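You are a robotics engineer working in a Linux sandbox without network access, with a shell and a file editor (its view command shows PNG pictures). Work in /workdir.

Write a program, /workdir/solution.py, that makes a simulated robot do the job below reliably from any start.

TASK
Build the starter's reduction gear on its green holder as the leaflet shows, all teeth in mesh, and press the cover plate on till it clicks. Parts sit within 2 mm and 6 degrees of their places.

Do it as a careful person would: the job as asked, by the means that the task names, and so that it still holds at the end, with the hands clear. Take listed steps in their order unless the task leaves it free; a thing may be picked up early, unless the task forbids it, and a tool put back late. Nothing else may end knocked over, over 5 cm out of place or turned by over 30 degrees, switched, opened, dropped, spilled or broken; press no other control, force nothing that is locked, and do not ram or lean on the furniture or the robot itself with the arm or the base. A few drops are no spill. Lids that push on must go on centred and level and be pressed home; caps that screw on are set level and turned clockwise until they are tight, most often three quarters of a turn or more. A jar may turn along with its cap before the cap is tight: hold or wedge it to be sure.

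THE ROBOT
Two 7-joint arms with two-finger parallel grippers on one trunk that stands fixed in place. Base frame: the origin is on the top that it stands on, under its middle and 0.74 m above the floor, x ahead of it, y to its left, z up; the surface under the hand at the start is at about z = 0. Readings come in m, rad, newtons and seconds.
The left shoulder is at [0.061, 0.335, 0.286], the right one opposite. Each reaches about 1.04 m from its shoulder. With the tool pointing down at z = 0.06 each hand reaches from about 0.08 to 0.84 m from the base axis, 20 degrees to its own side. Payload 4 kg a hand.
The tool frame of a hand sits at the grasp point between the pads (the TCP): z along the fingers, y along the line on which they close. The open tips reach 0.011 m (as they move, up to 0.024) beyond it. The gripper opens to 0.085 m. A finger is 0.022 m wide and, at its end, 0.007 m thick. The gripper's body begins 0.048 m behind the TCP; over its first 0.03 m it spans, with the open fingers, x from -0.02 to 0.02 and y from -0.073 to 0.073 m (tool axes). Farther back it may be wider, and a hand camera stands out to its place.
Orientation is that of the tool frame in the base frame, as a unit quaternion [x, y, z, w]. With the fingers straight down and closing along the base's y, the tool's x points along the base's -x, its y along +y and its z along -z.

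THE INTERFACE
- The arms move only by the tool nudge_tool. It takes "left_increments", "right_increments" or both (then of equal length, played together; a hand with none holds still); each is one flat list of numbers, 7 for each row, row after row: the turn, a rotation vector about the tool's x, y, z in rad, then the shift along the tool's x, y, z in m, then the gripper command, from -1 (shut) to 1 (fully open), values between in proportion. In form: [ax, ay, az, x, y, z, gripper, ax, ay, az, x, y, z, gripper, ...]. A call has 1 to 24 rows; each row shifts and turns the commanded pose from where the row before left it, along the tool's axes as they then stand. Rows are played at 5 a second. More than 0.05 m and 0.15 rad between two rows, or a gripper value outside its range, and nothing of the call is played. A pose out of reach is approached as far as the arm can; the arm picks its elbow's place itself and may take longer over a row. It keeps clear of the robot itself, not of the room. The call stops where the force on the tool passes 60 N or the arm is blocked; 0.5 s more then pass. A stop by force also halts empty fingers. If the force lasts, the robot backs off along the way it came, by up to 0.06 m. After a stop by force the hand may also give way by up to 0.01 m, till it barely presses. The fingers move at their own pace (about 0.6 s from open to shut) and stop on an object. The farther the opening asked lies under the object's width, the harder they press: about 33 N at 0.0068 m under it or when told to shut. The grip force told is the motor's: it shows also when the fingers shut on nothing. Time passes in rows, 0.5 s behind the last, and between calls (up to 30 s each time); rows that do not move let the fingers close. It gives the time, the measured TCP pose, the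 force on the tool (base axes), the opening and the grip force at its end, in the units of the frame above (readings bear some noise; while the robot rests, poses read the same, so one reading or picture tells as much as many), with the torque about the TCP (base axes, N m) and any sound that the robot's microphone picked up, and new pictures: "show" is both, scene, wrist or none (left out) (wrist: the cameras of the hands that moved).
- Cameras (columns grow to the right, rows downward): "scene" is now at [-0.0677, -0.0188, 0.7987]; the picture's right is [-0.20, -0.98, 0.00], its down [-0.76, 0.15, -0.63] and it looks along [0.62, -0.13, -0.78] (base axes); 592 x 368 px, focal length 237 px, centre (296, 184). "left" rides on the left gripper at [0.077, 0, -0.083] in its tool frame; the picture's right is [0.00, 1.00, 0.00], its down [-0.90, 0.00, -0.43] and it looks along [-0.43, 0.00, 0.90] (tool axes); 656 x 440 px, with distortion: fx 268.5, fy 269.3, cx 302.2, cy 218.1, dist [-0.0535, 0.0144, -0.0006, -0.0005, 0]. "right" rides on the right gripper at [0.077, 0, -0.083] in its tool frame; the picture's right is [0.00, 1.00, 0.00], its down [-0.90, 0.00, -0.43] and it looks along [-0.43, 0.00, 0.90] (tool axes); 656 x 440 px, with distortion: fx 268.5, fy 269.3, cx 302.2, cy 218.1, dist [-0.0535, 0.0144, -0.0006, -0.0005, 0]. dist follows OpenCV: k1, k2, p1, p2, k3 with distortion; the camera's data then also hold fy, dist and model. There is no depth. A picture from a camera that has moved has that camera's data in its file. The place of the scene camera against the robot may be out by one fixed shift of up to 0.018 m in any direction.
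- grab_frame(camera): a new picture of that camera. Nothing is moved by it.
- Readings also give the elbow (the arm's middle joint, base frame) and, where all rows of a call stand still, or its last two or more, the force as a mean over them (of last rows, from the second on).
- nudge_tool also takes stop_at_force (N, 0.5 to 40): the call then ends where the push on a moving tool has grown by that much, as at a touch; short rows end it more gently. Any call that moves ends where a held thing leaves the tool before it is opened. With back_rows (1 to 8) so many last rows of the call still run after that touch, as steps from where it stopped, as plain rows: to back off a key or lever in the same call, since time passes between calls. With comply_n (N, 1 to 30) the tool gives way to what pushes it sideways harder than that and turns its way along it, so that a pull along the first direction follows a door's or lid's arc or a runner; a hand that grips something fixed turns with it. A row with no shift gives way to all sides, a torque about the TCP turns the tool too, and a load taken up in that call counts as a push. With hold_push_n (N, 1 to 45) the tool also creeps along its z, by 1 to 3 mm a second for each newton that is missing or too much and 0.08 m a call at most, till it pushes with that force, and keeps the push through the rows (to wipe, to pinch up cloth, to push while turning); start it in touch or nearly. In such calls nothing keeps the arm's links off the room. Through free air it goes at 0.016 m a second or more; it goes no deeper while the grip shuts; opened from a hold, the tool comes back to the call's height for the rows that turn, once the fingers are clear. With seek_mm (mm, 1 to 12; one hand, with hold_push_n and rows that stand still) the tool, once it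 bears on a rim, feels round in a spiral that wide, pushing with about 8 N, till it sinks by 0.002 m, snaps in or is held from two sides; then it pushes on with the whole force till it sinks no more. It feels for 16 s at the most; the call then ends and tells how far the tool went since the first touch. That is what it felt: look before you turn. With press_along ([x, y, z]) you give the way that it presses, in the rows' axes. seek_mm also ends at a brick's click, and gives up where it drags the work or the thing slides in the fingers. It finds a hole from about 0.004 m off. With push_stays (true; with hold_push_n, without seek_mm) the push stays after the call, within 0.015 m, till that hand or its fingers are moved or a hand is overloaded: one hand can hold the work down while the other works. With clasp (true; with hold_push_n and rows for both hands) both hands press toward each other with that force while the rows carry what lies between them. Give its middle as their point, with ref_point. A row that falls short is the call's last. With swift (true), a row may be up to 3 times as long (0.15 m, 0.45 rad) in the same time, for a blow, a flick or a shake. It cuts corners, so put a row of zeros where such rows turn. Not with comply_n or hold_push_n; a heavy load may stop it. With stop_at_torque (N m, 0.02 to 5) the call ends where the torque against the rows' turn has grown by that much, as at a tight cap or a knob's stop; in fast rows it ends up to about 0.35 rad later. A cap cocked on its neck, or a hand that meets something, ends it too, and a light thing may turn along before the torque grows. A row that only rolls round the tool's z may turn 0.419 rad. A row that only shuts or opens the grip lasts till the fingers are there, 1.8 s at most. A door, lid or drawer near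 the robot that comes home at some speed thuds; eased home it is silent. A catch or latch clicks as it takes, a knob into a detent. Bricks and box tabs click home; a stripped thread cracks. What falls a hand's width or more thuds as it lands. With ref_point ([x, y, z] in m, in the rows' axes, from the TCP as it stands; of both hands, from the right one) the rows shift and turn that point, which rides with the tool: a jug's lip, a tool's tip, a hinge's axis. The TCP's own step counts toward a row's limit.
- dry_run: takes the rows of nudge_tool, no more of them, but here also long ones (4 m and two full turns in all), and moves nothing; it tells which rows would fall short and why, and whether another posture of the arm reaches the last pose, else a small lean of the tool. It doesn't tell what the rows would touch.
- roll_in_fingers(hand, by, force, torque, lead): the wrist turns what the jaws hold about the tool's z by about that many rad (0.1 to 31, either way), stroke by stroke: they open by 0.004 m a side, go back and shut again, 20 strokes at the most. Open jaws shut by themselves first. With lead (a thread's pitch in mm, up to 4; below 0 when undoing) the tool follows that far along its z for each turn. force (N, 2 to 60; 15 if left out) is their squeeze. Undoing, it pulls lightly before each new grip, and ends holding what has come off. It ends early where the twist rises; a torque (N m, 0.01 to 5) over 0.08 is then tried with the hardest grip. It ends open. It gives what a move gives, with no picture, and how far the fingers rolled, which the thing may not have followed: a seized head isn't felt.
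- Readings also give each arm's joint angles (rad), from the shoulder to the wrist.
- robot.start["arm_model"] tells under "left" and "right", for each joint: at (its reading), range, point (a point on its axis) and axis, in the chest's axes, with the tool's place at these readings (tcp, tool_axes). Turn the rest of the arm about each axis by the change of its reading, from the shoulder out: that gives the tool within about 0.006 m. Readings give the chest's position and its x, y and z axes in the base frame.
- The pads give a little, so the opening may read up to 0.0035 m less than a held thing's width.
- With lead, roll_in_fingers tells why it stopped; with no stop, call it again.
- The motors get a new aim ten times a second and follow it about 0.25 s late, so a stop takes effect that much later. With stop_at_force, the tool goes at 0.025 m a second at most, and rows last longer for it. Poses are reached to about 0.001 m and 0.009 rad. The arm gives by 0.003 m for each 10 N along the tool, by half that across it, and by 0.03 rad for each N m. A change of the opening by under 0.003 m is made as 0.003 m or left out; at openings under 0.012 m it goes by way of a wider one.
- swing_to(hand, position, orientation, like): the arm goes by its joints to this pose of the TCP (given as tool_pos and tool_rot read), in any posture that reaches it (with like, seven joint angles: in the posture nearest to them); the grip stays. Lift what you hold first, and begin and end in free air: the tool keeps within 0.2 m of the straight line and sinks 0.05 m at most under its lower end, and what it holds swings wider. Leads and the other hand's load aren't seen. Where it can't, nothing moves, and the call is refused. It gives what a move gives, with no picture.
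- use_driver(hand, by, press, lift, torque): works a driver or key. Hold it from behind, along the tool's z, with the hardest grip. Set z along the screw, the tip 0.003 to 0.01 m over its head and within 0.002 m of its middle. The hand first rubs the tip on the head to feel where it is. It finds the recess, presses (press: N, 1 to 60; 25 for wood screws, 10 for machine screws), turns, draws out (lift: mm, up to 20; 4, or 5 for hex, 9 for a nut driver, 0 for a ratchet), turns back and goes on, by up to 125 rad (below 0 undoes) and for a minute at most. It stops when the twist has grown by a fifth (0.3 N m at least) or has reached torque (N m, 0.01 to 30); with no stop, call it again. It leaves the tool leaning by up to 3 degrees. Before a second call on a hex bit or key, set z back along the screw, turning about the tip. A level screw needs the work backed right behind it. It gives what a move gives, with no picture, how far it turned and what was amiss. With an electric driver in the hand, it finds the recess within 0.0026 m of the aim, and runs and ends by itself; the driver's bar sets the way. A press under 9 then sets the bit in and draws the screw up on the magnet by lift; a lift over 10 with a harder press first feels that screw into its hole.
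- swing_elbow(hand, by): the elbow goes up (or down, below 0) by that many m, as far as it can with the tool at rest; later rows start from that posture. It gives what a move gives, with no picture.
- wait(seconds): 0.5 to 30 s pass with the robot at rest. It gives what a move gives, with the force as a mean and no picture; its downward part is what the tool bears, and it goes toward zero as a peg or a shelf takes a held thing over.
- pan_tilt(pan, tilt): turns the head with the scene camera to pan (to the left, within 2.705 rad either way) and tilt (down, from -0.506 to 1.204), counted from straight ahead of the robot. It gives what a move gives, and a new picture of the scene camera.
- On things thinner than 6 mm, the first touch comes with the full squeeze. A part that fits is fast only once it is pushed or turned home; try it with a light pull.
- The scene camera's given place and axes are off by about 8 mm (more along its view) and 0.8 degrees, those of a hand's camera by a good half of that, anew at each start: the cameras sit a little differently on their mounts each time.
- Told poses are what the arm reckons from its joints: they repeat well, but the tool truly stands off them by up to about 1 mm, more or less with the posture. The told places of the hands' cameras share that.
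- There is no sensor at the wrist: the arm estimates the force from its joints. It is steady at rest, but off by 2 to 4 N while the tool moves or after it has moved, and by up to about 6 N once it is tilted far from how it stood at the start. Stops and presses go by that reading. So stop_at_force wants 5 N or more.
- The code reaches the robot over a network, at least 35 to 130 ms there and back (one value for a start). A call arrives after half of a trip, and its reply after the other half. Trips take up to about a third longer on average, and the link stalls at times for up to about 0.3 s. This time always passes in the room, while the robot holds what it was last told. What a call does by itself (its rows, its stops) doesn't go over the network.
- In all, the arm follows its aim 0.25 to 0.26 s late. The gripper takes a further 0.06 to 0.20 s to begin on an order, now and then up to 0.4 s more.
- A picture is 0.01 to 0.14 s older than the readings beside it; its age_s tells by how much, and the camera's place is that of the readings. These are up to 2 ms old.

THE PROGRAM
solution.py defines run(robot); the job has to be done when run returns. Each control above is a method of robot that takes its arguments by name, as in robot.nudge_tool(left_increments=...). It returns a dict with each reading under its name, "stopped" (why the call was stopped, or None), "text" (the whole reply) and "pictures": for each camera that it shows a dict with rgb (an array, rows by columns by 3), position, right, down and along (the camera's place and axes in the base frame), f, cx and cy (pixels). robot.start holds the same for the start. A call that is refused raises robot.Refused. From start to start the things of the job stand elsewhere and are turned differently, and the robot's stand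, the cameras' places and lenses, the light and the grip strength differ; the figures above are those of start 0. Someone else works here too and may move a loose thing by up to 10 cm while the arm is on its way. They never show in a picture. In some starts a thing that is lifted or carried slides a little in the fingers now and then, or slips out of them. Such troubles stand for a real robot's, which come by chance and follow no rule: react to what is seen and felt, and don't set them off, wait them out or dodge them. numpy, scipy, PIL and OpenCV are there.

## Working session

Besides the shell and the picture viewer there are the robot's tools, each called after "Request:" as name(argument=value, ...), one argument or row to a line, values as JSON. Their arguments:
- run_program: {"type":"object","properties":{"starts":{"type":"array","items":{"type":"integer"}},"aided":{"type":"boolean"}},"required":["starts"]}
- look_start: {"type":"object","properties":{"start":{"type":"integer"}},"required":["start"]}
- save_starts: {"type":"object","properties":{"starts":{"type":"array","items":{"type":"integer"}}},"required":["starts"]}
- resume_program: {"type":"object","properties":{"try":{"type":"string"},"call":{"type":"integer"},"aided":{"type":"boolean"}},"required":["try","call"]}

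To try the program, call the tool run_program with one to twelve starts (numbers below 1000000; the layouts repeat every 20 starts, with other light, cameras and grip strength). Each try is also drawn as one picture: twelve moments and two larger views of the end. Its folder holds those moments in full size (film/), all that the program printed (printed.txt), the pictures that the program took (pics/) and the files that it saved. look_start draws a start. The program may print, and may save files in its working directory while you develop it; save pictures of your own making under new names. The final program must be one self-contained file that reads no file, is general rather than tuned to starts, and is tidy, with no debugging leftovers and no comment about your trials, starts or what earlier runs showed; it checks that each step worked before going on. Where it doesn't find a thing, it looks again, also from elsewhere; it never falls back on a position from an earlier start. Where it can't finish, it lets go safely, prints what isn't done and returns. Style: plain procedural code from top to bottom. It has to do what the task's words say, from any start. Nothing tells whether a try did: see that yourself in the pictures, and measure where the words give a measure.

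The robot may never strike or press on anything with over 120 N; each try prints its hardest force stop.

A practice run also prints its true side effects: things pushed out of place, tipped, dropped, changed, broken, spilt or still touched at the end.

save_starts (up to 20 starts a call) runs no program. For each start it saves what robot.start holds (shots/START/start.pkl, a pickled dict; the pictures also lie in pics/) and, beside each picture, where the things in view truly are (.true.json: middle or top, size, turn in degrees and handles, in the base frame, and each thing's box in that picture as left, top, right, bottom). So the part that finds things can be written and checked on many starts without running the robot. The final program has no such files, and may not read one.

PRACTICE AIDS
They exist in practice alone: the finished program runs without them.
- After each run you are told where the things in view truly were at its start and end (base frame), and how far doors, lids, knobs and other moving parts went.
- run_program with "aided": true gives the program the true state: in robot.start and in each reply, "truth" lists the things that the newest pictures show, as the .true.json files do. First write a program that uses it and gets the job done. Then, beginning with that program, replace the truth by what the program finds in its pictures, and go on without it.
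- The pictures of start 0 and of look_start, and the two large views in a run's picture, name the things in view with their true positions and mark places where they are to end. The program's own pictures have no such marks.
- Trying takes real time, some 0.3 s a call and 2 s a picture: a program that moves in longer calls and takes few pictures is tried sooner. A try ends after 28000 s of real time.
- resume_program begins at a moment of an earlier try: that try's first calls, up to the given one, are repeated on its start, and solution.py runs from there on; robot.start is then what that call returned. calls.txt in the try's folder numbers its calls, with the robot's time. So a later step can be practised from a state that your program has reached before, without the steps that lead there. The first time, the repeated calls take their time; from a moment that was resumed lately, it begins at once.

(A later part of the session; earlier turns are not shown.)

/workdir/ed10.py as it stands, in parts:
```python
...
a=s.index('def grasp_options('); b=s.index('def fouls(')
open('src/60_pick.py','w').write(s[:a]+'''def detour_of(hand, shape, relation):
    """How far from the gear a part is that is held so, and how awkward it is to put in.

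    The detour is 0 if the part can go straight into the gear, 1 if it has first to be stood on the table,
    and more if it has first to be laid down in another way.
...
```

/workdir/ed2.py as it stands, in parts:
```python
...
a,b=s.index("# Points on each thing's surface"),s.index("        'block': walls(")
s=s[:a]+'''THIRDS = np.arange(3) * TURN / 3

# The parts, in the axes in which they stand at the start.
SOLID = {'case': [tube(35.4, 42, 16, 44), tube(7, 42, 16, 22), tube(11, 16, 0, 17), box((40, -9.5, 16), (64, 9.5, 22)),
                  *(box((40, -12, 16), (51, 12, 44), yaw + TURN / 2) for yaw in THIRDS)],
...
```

View /workdir/pics/end0.png

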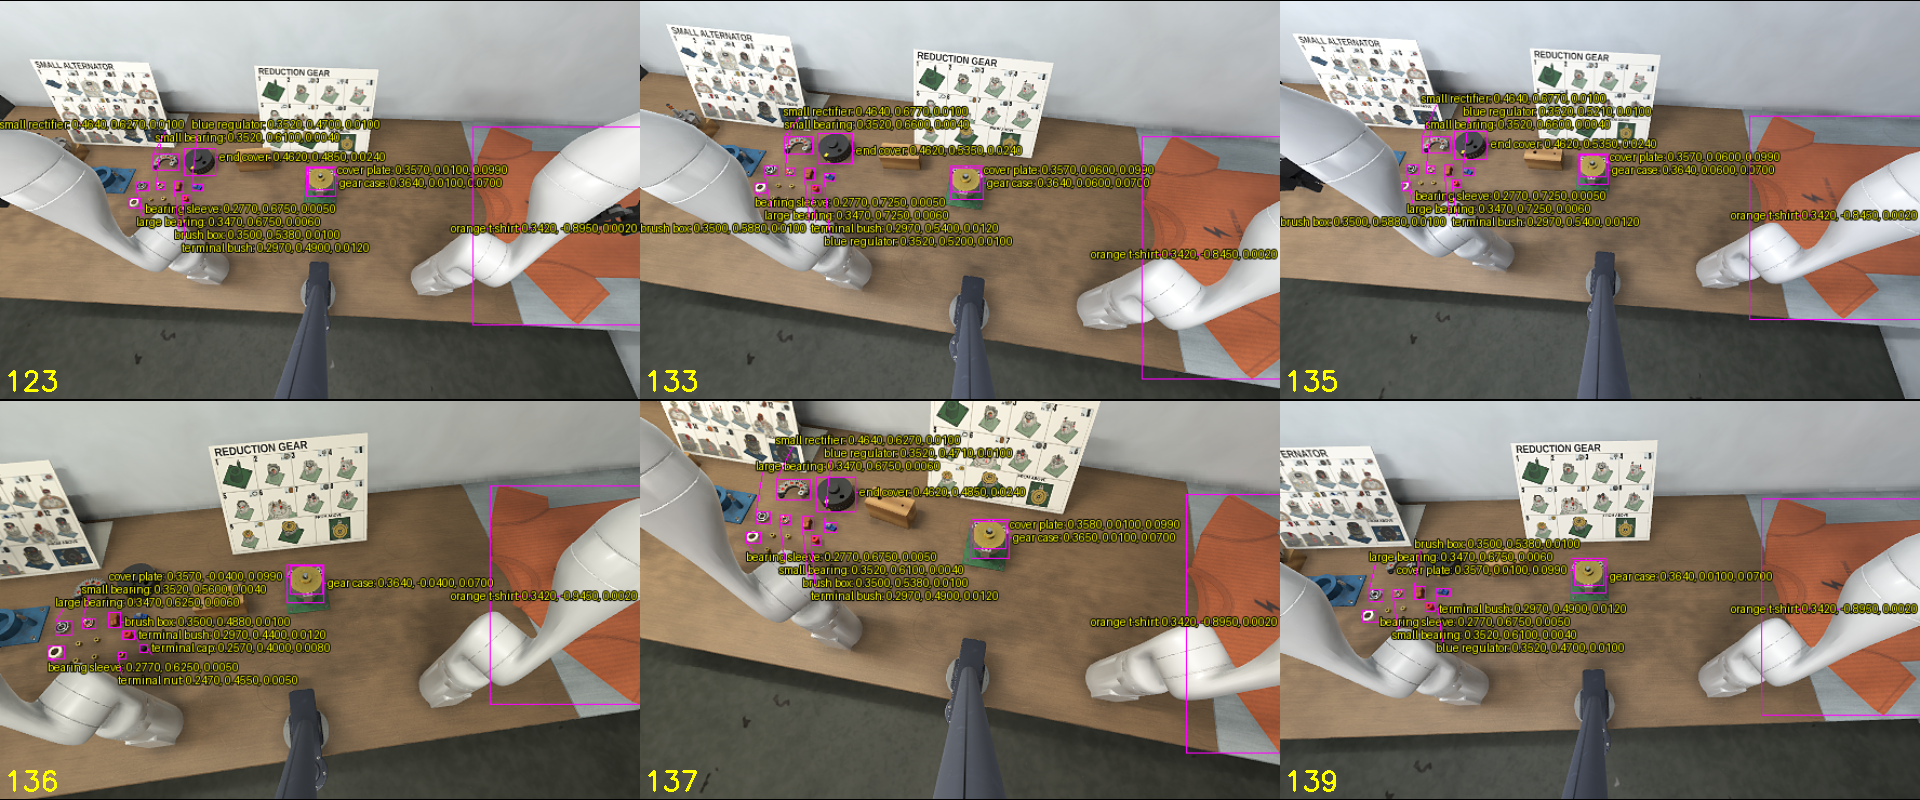

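View /workdir/pics/end1.png

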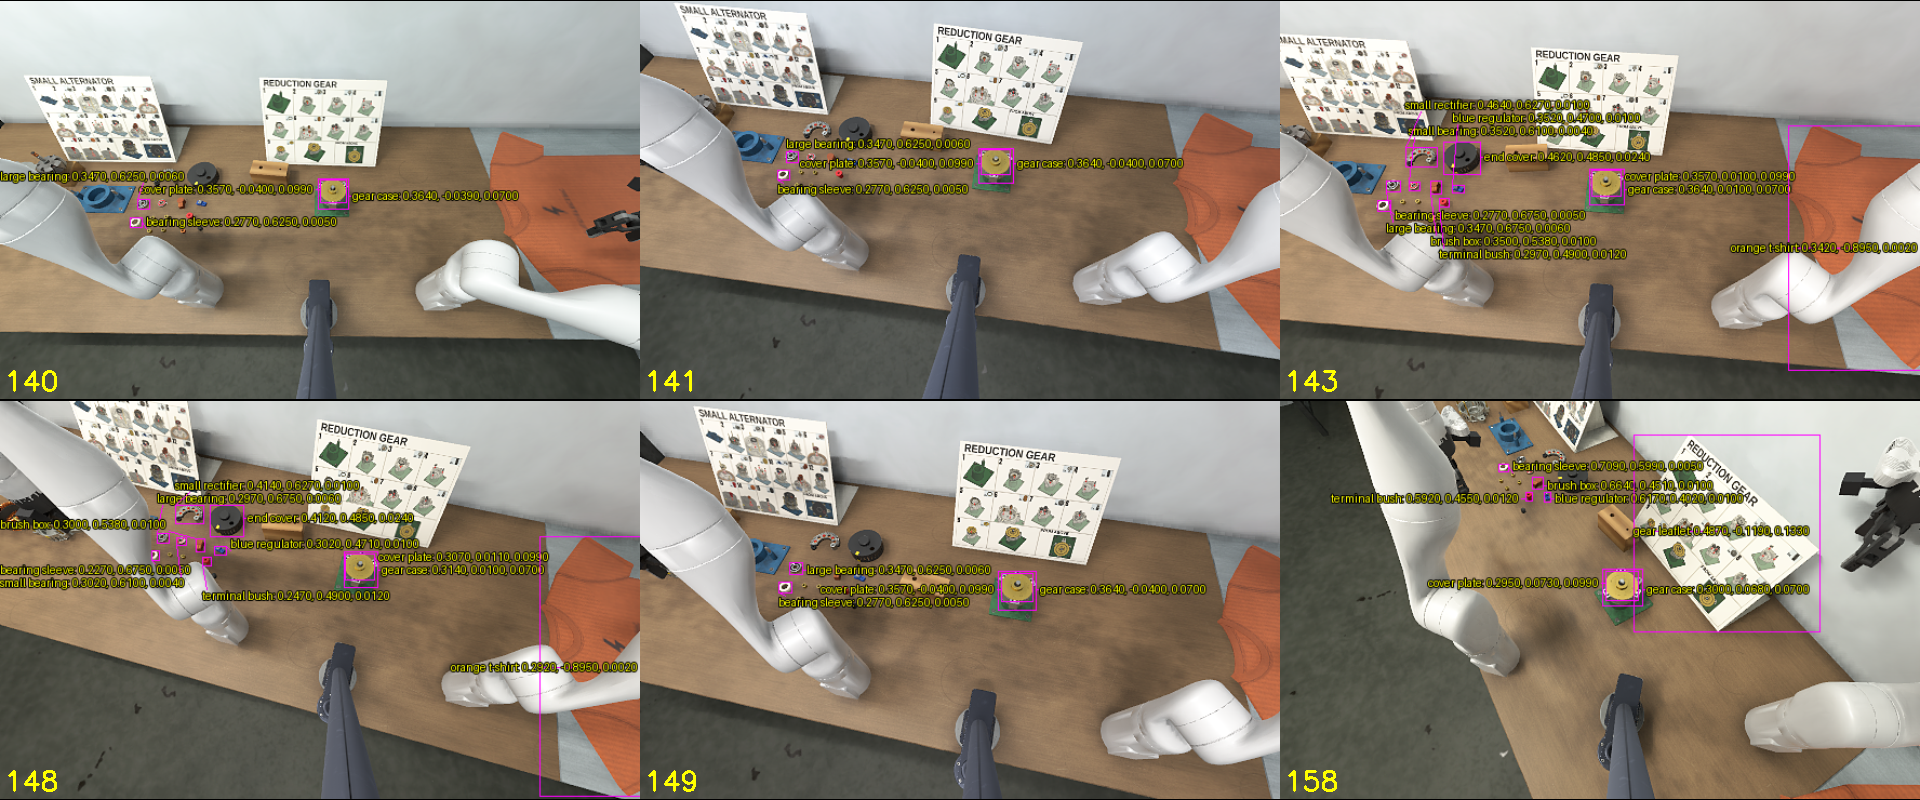

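View /workdir/pics/s.png

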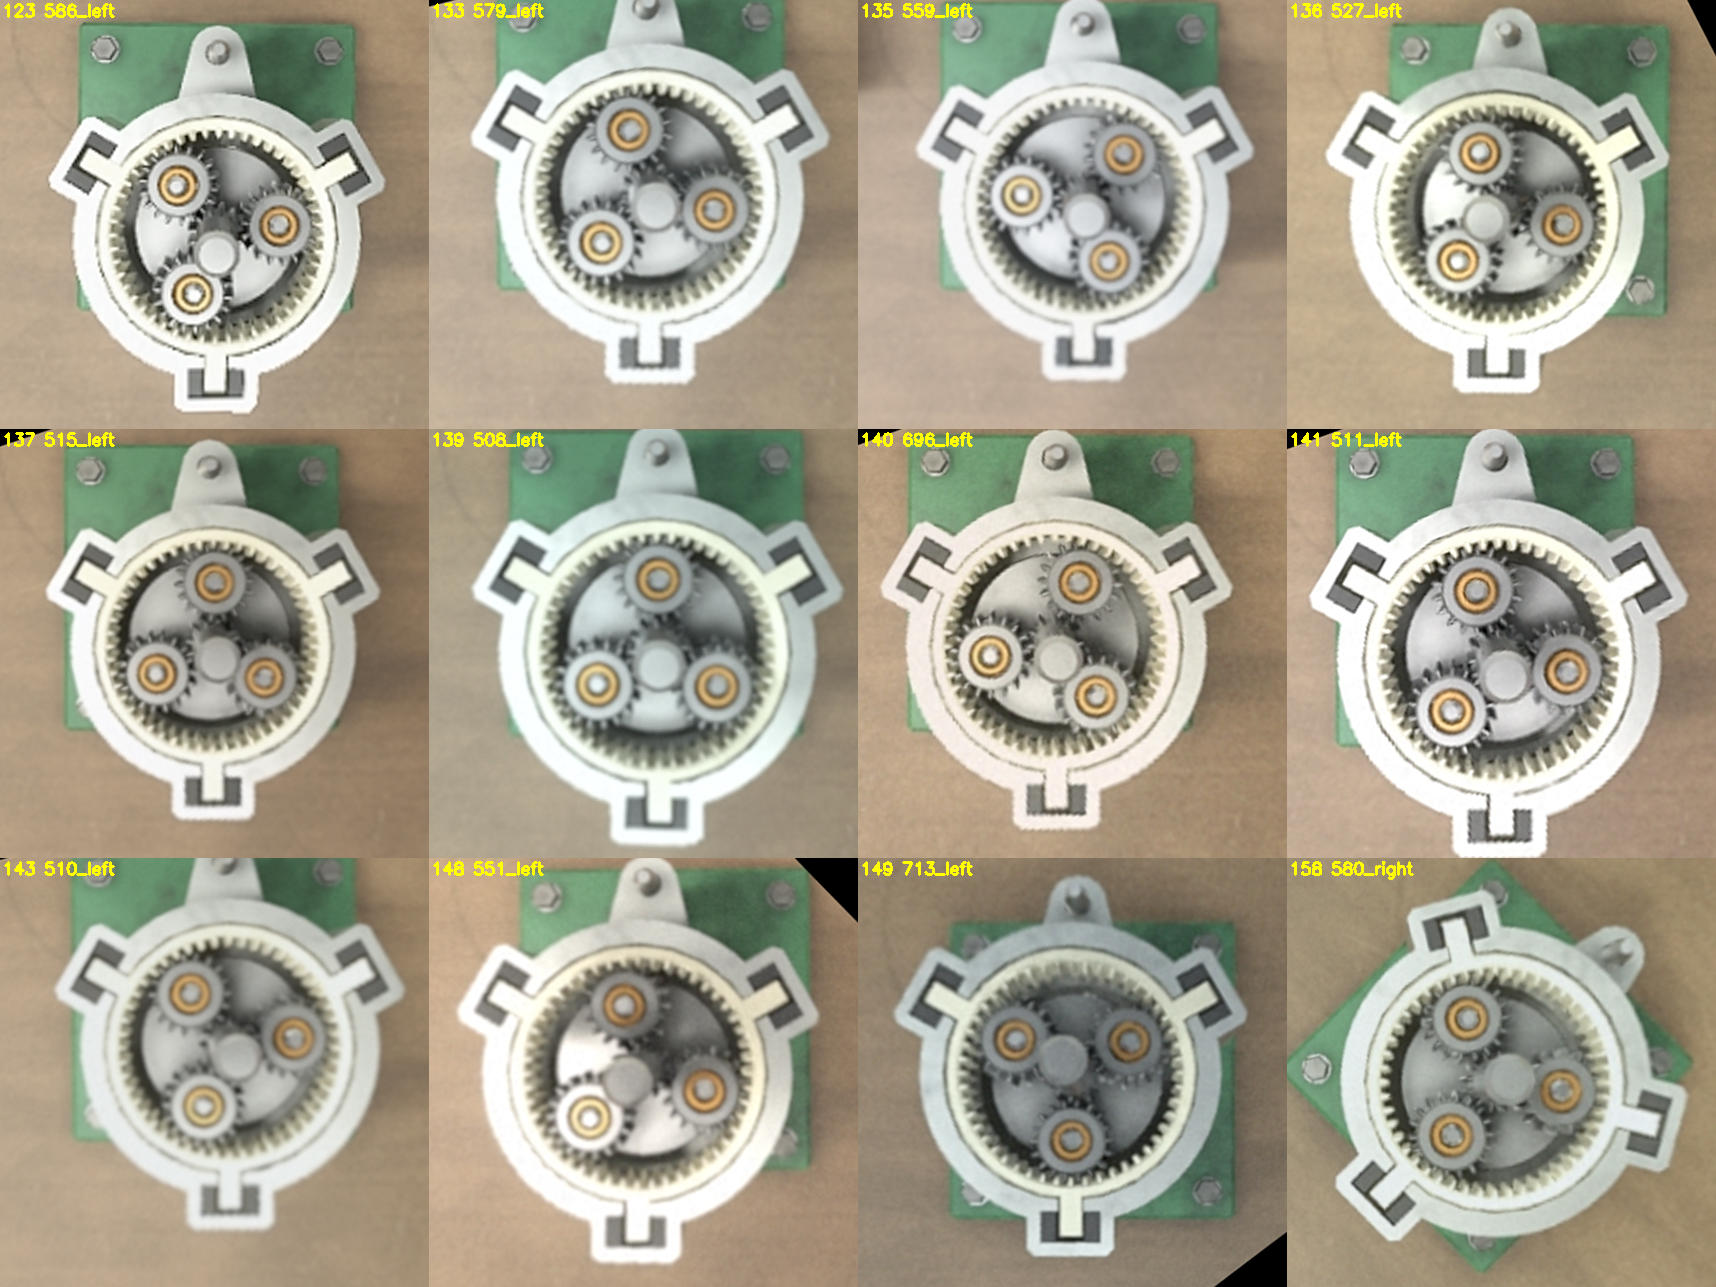

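```bash
cd /workdir && python - <<'EOF'
import glob,cv2,numpy as np
def raw(run,n):
    f=[g for g in glob.glob(f'runs/052_start{run}/pics/*.png') if int(g.split('/')[-1].split('_')[0])==n and 'scene' not in g][0]
    im=cv2.resize(cv2.imread(f)[:340],(492,255)); cv2.putText(im,f'{run} {n}',(2,18),0,0.6,(0,255,255),2); return im
L=[('133',n) for n in (498,523,532,548)]+[('135',n) for n in (278,290,297,302)]+[('140',n) for n in (320,329,337,341)]+[('140',n) for n in (352,370,600,608)]+[('140',n) for n in (614,619,627,632)]+[('149',n) for n in (86,124,134,157)]+[('149',n) for n in (627,637,650,654)]+[('149',n) for n in (670,675,682,688)]
ims=[raw(*a) for a in L]
cv2.imwrite('pics/a.png',np.vstack([np.hstack(ims[i:i+4]) for i in range(0,16,4)]))
cv2.imwrite('pics/b.png',np.vstack([np.hstack(ims[i:i+4]) for i in range(16,32,4)]))
EOF
```

```text
(no output)
```

View /workdir/pics/a.png

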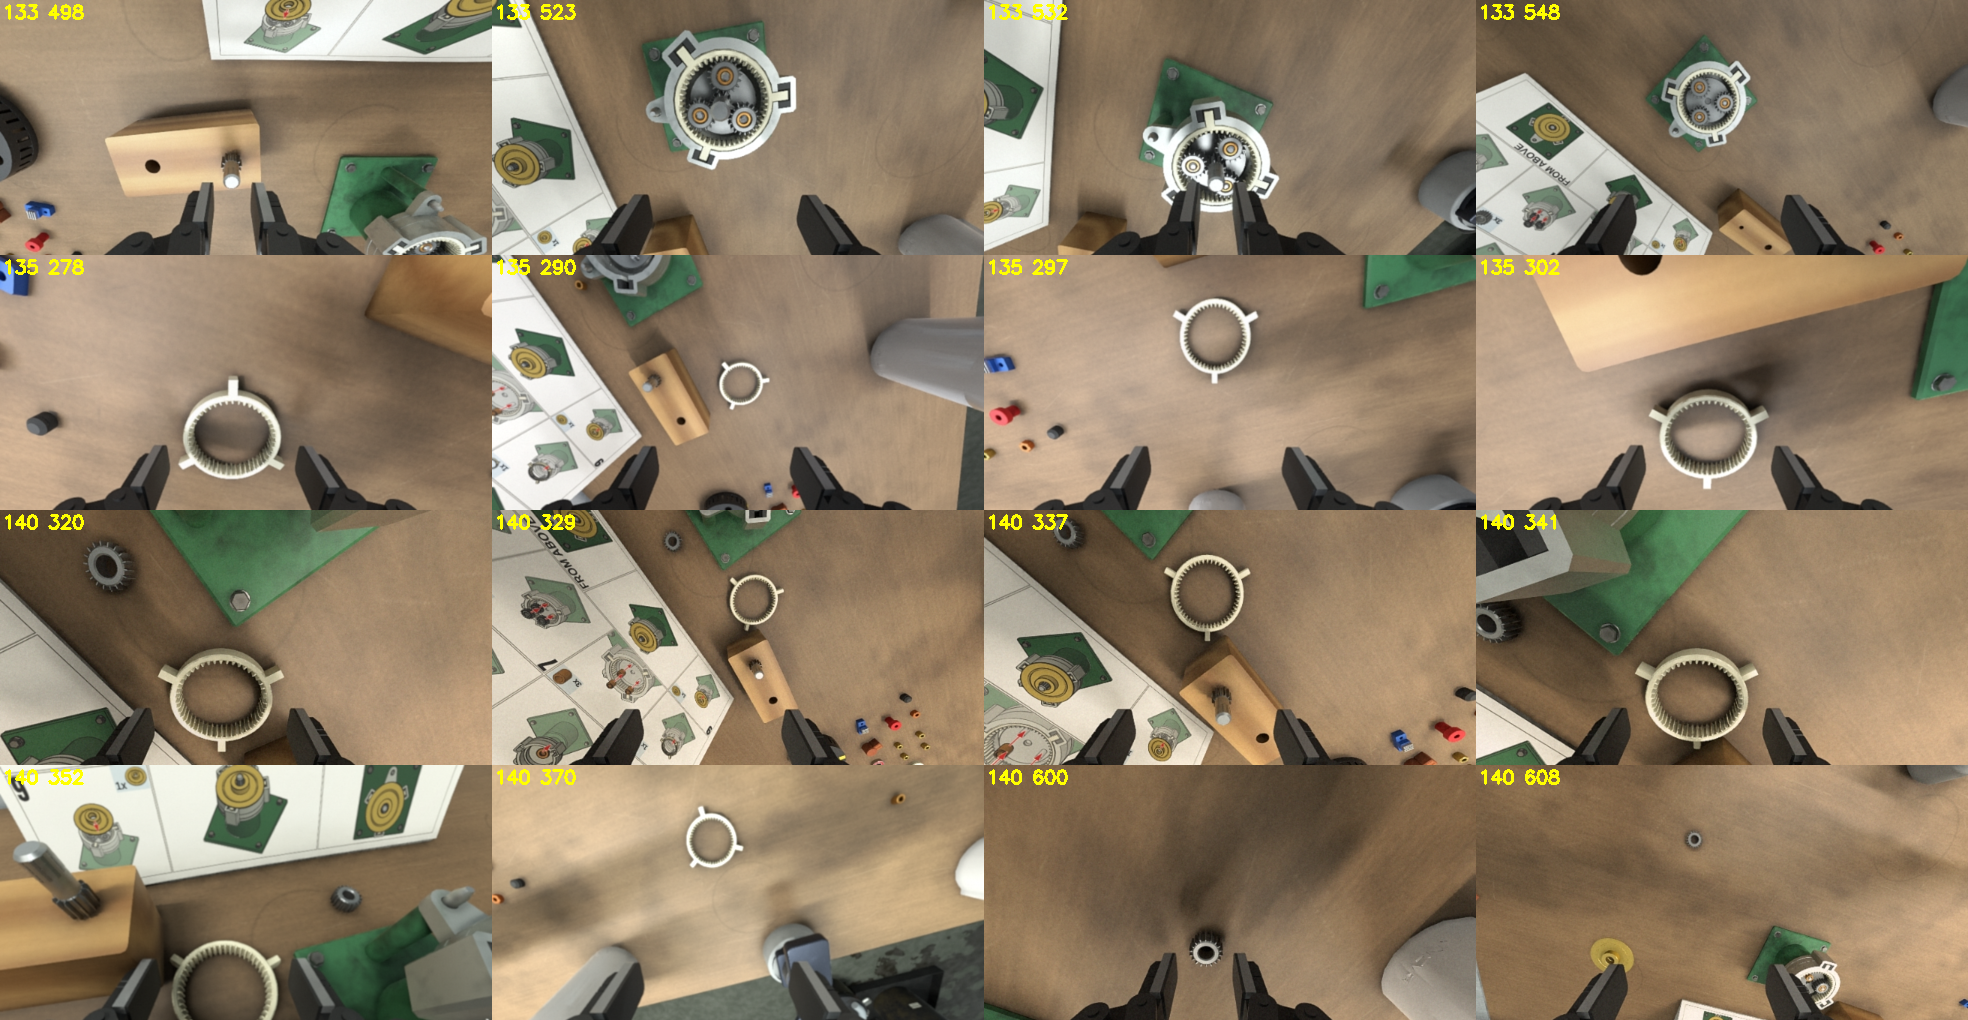

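View /workdir/pics/b.png

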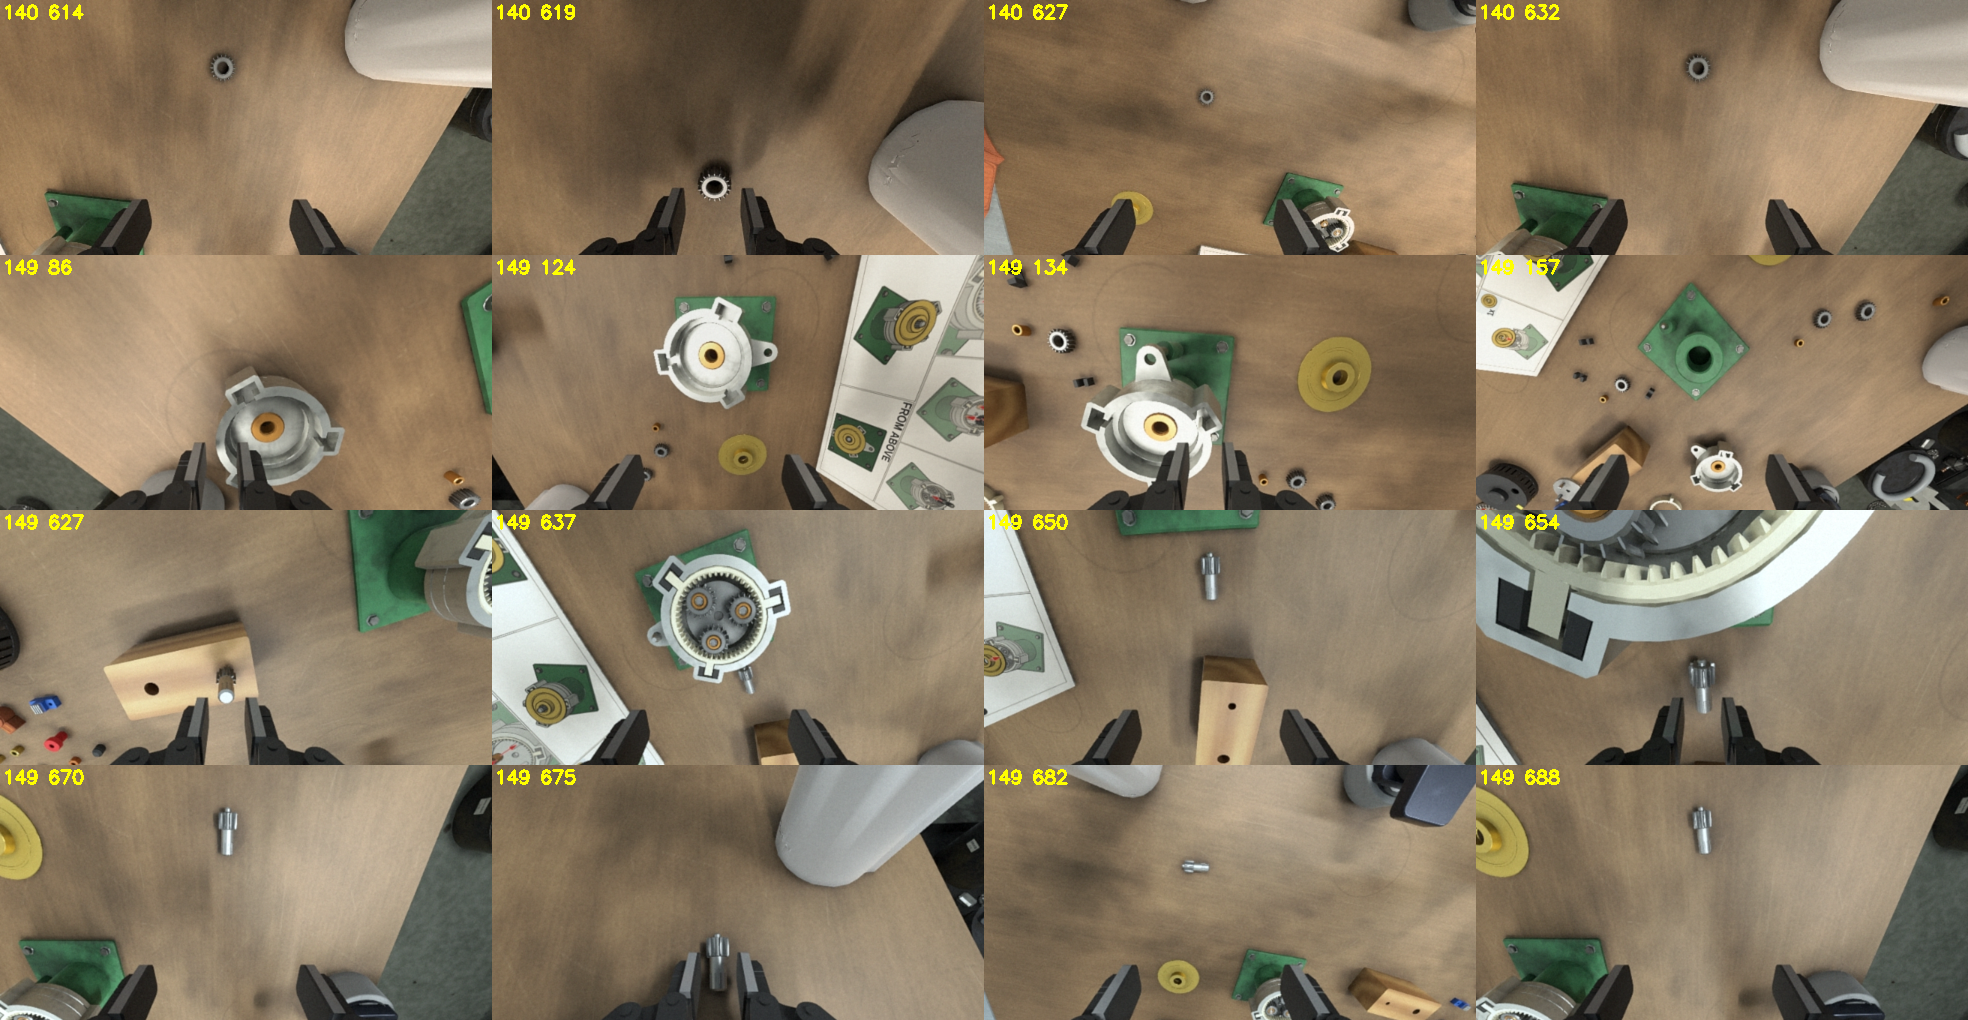

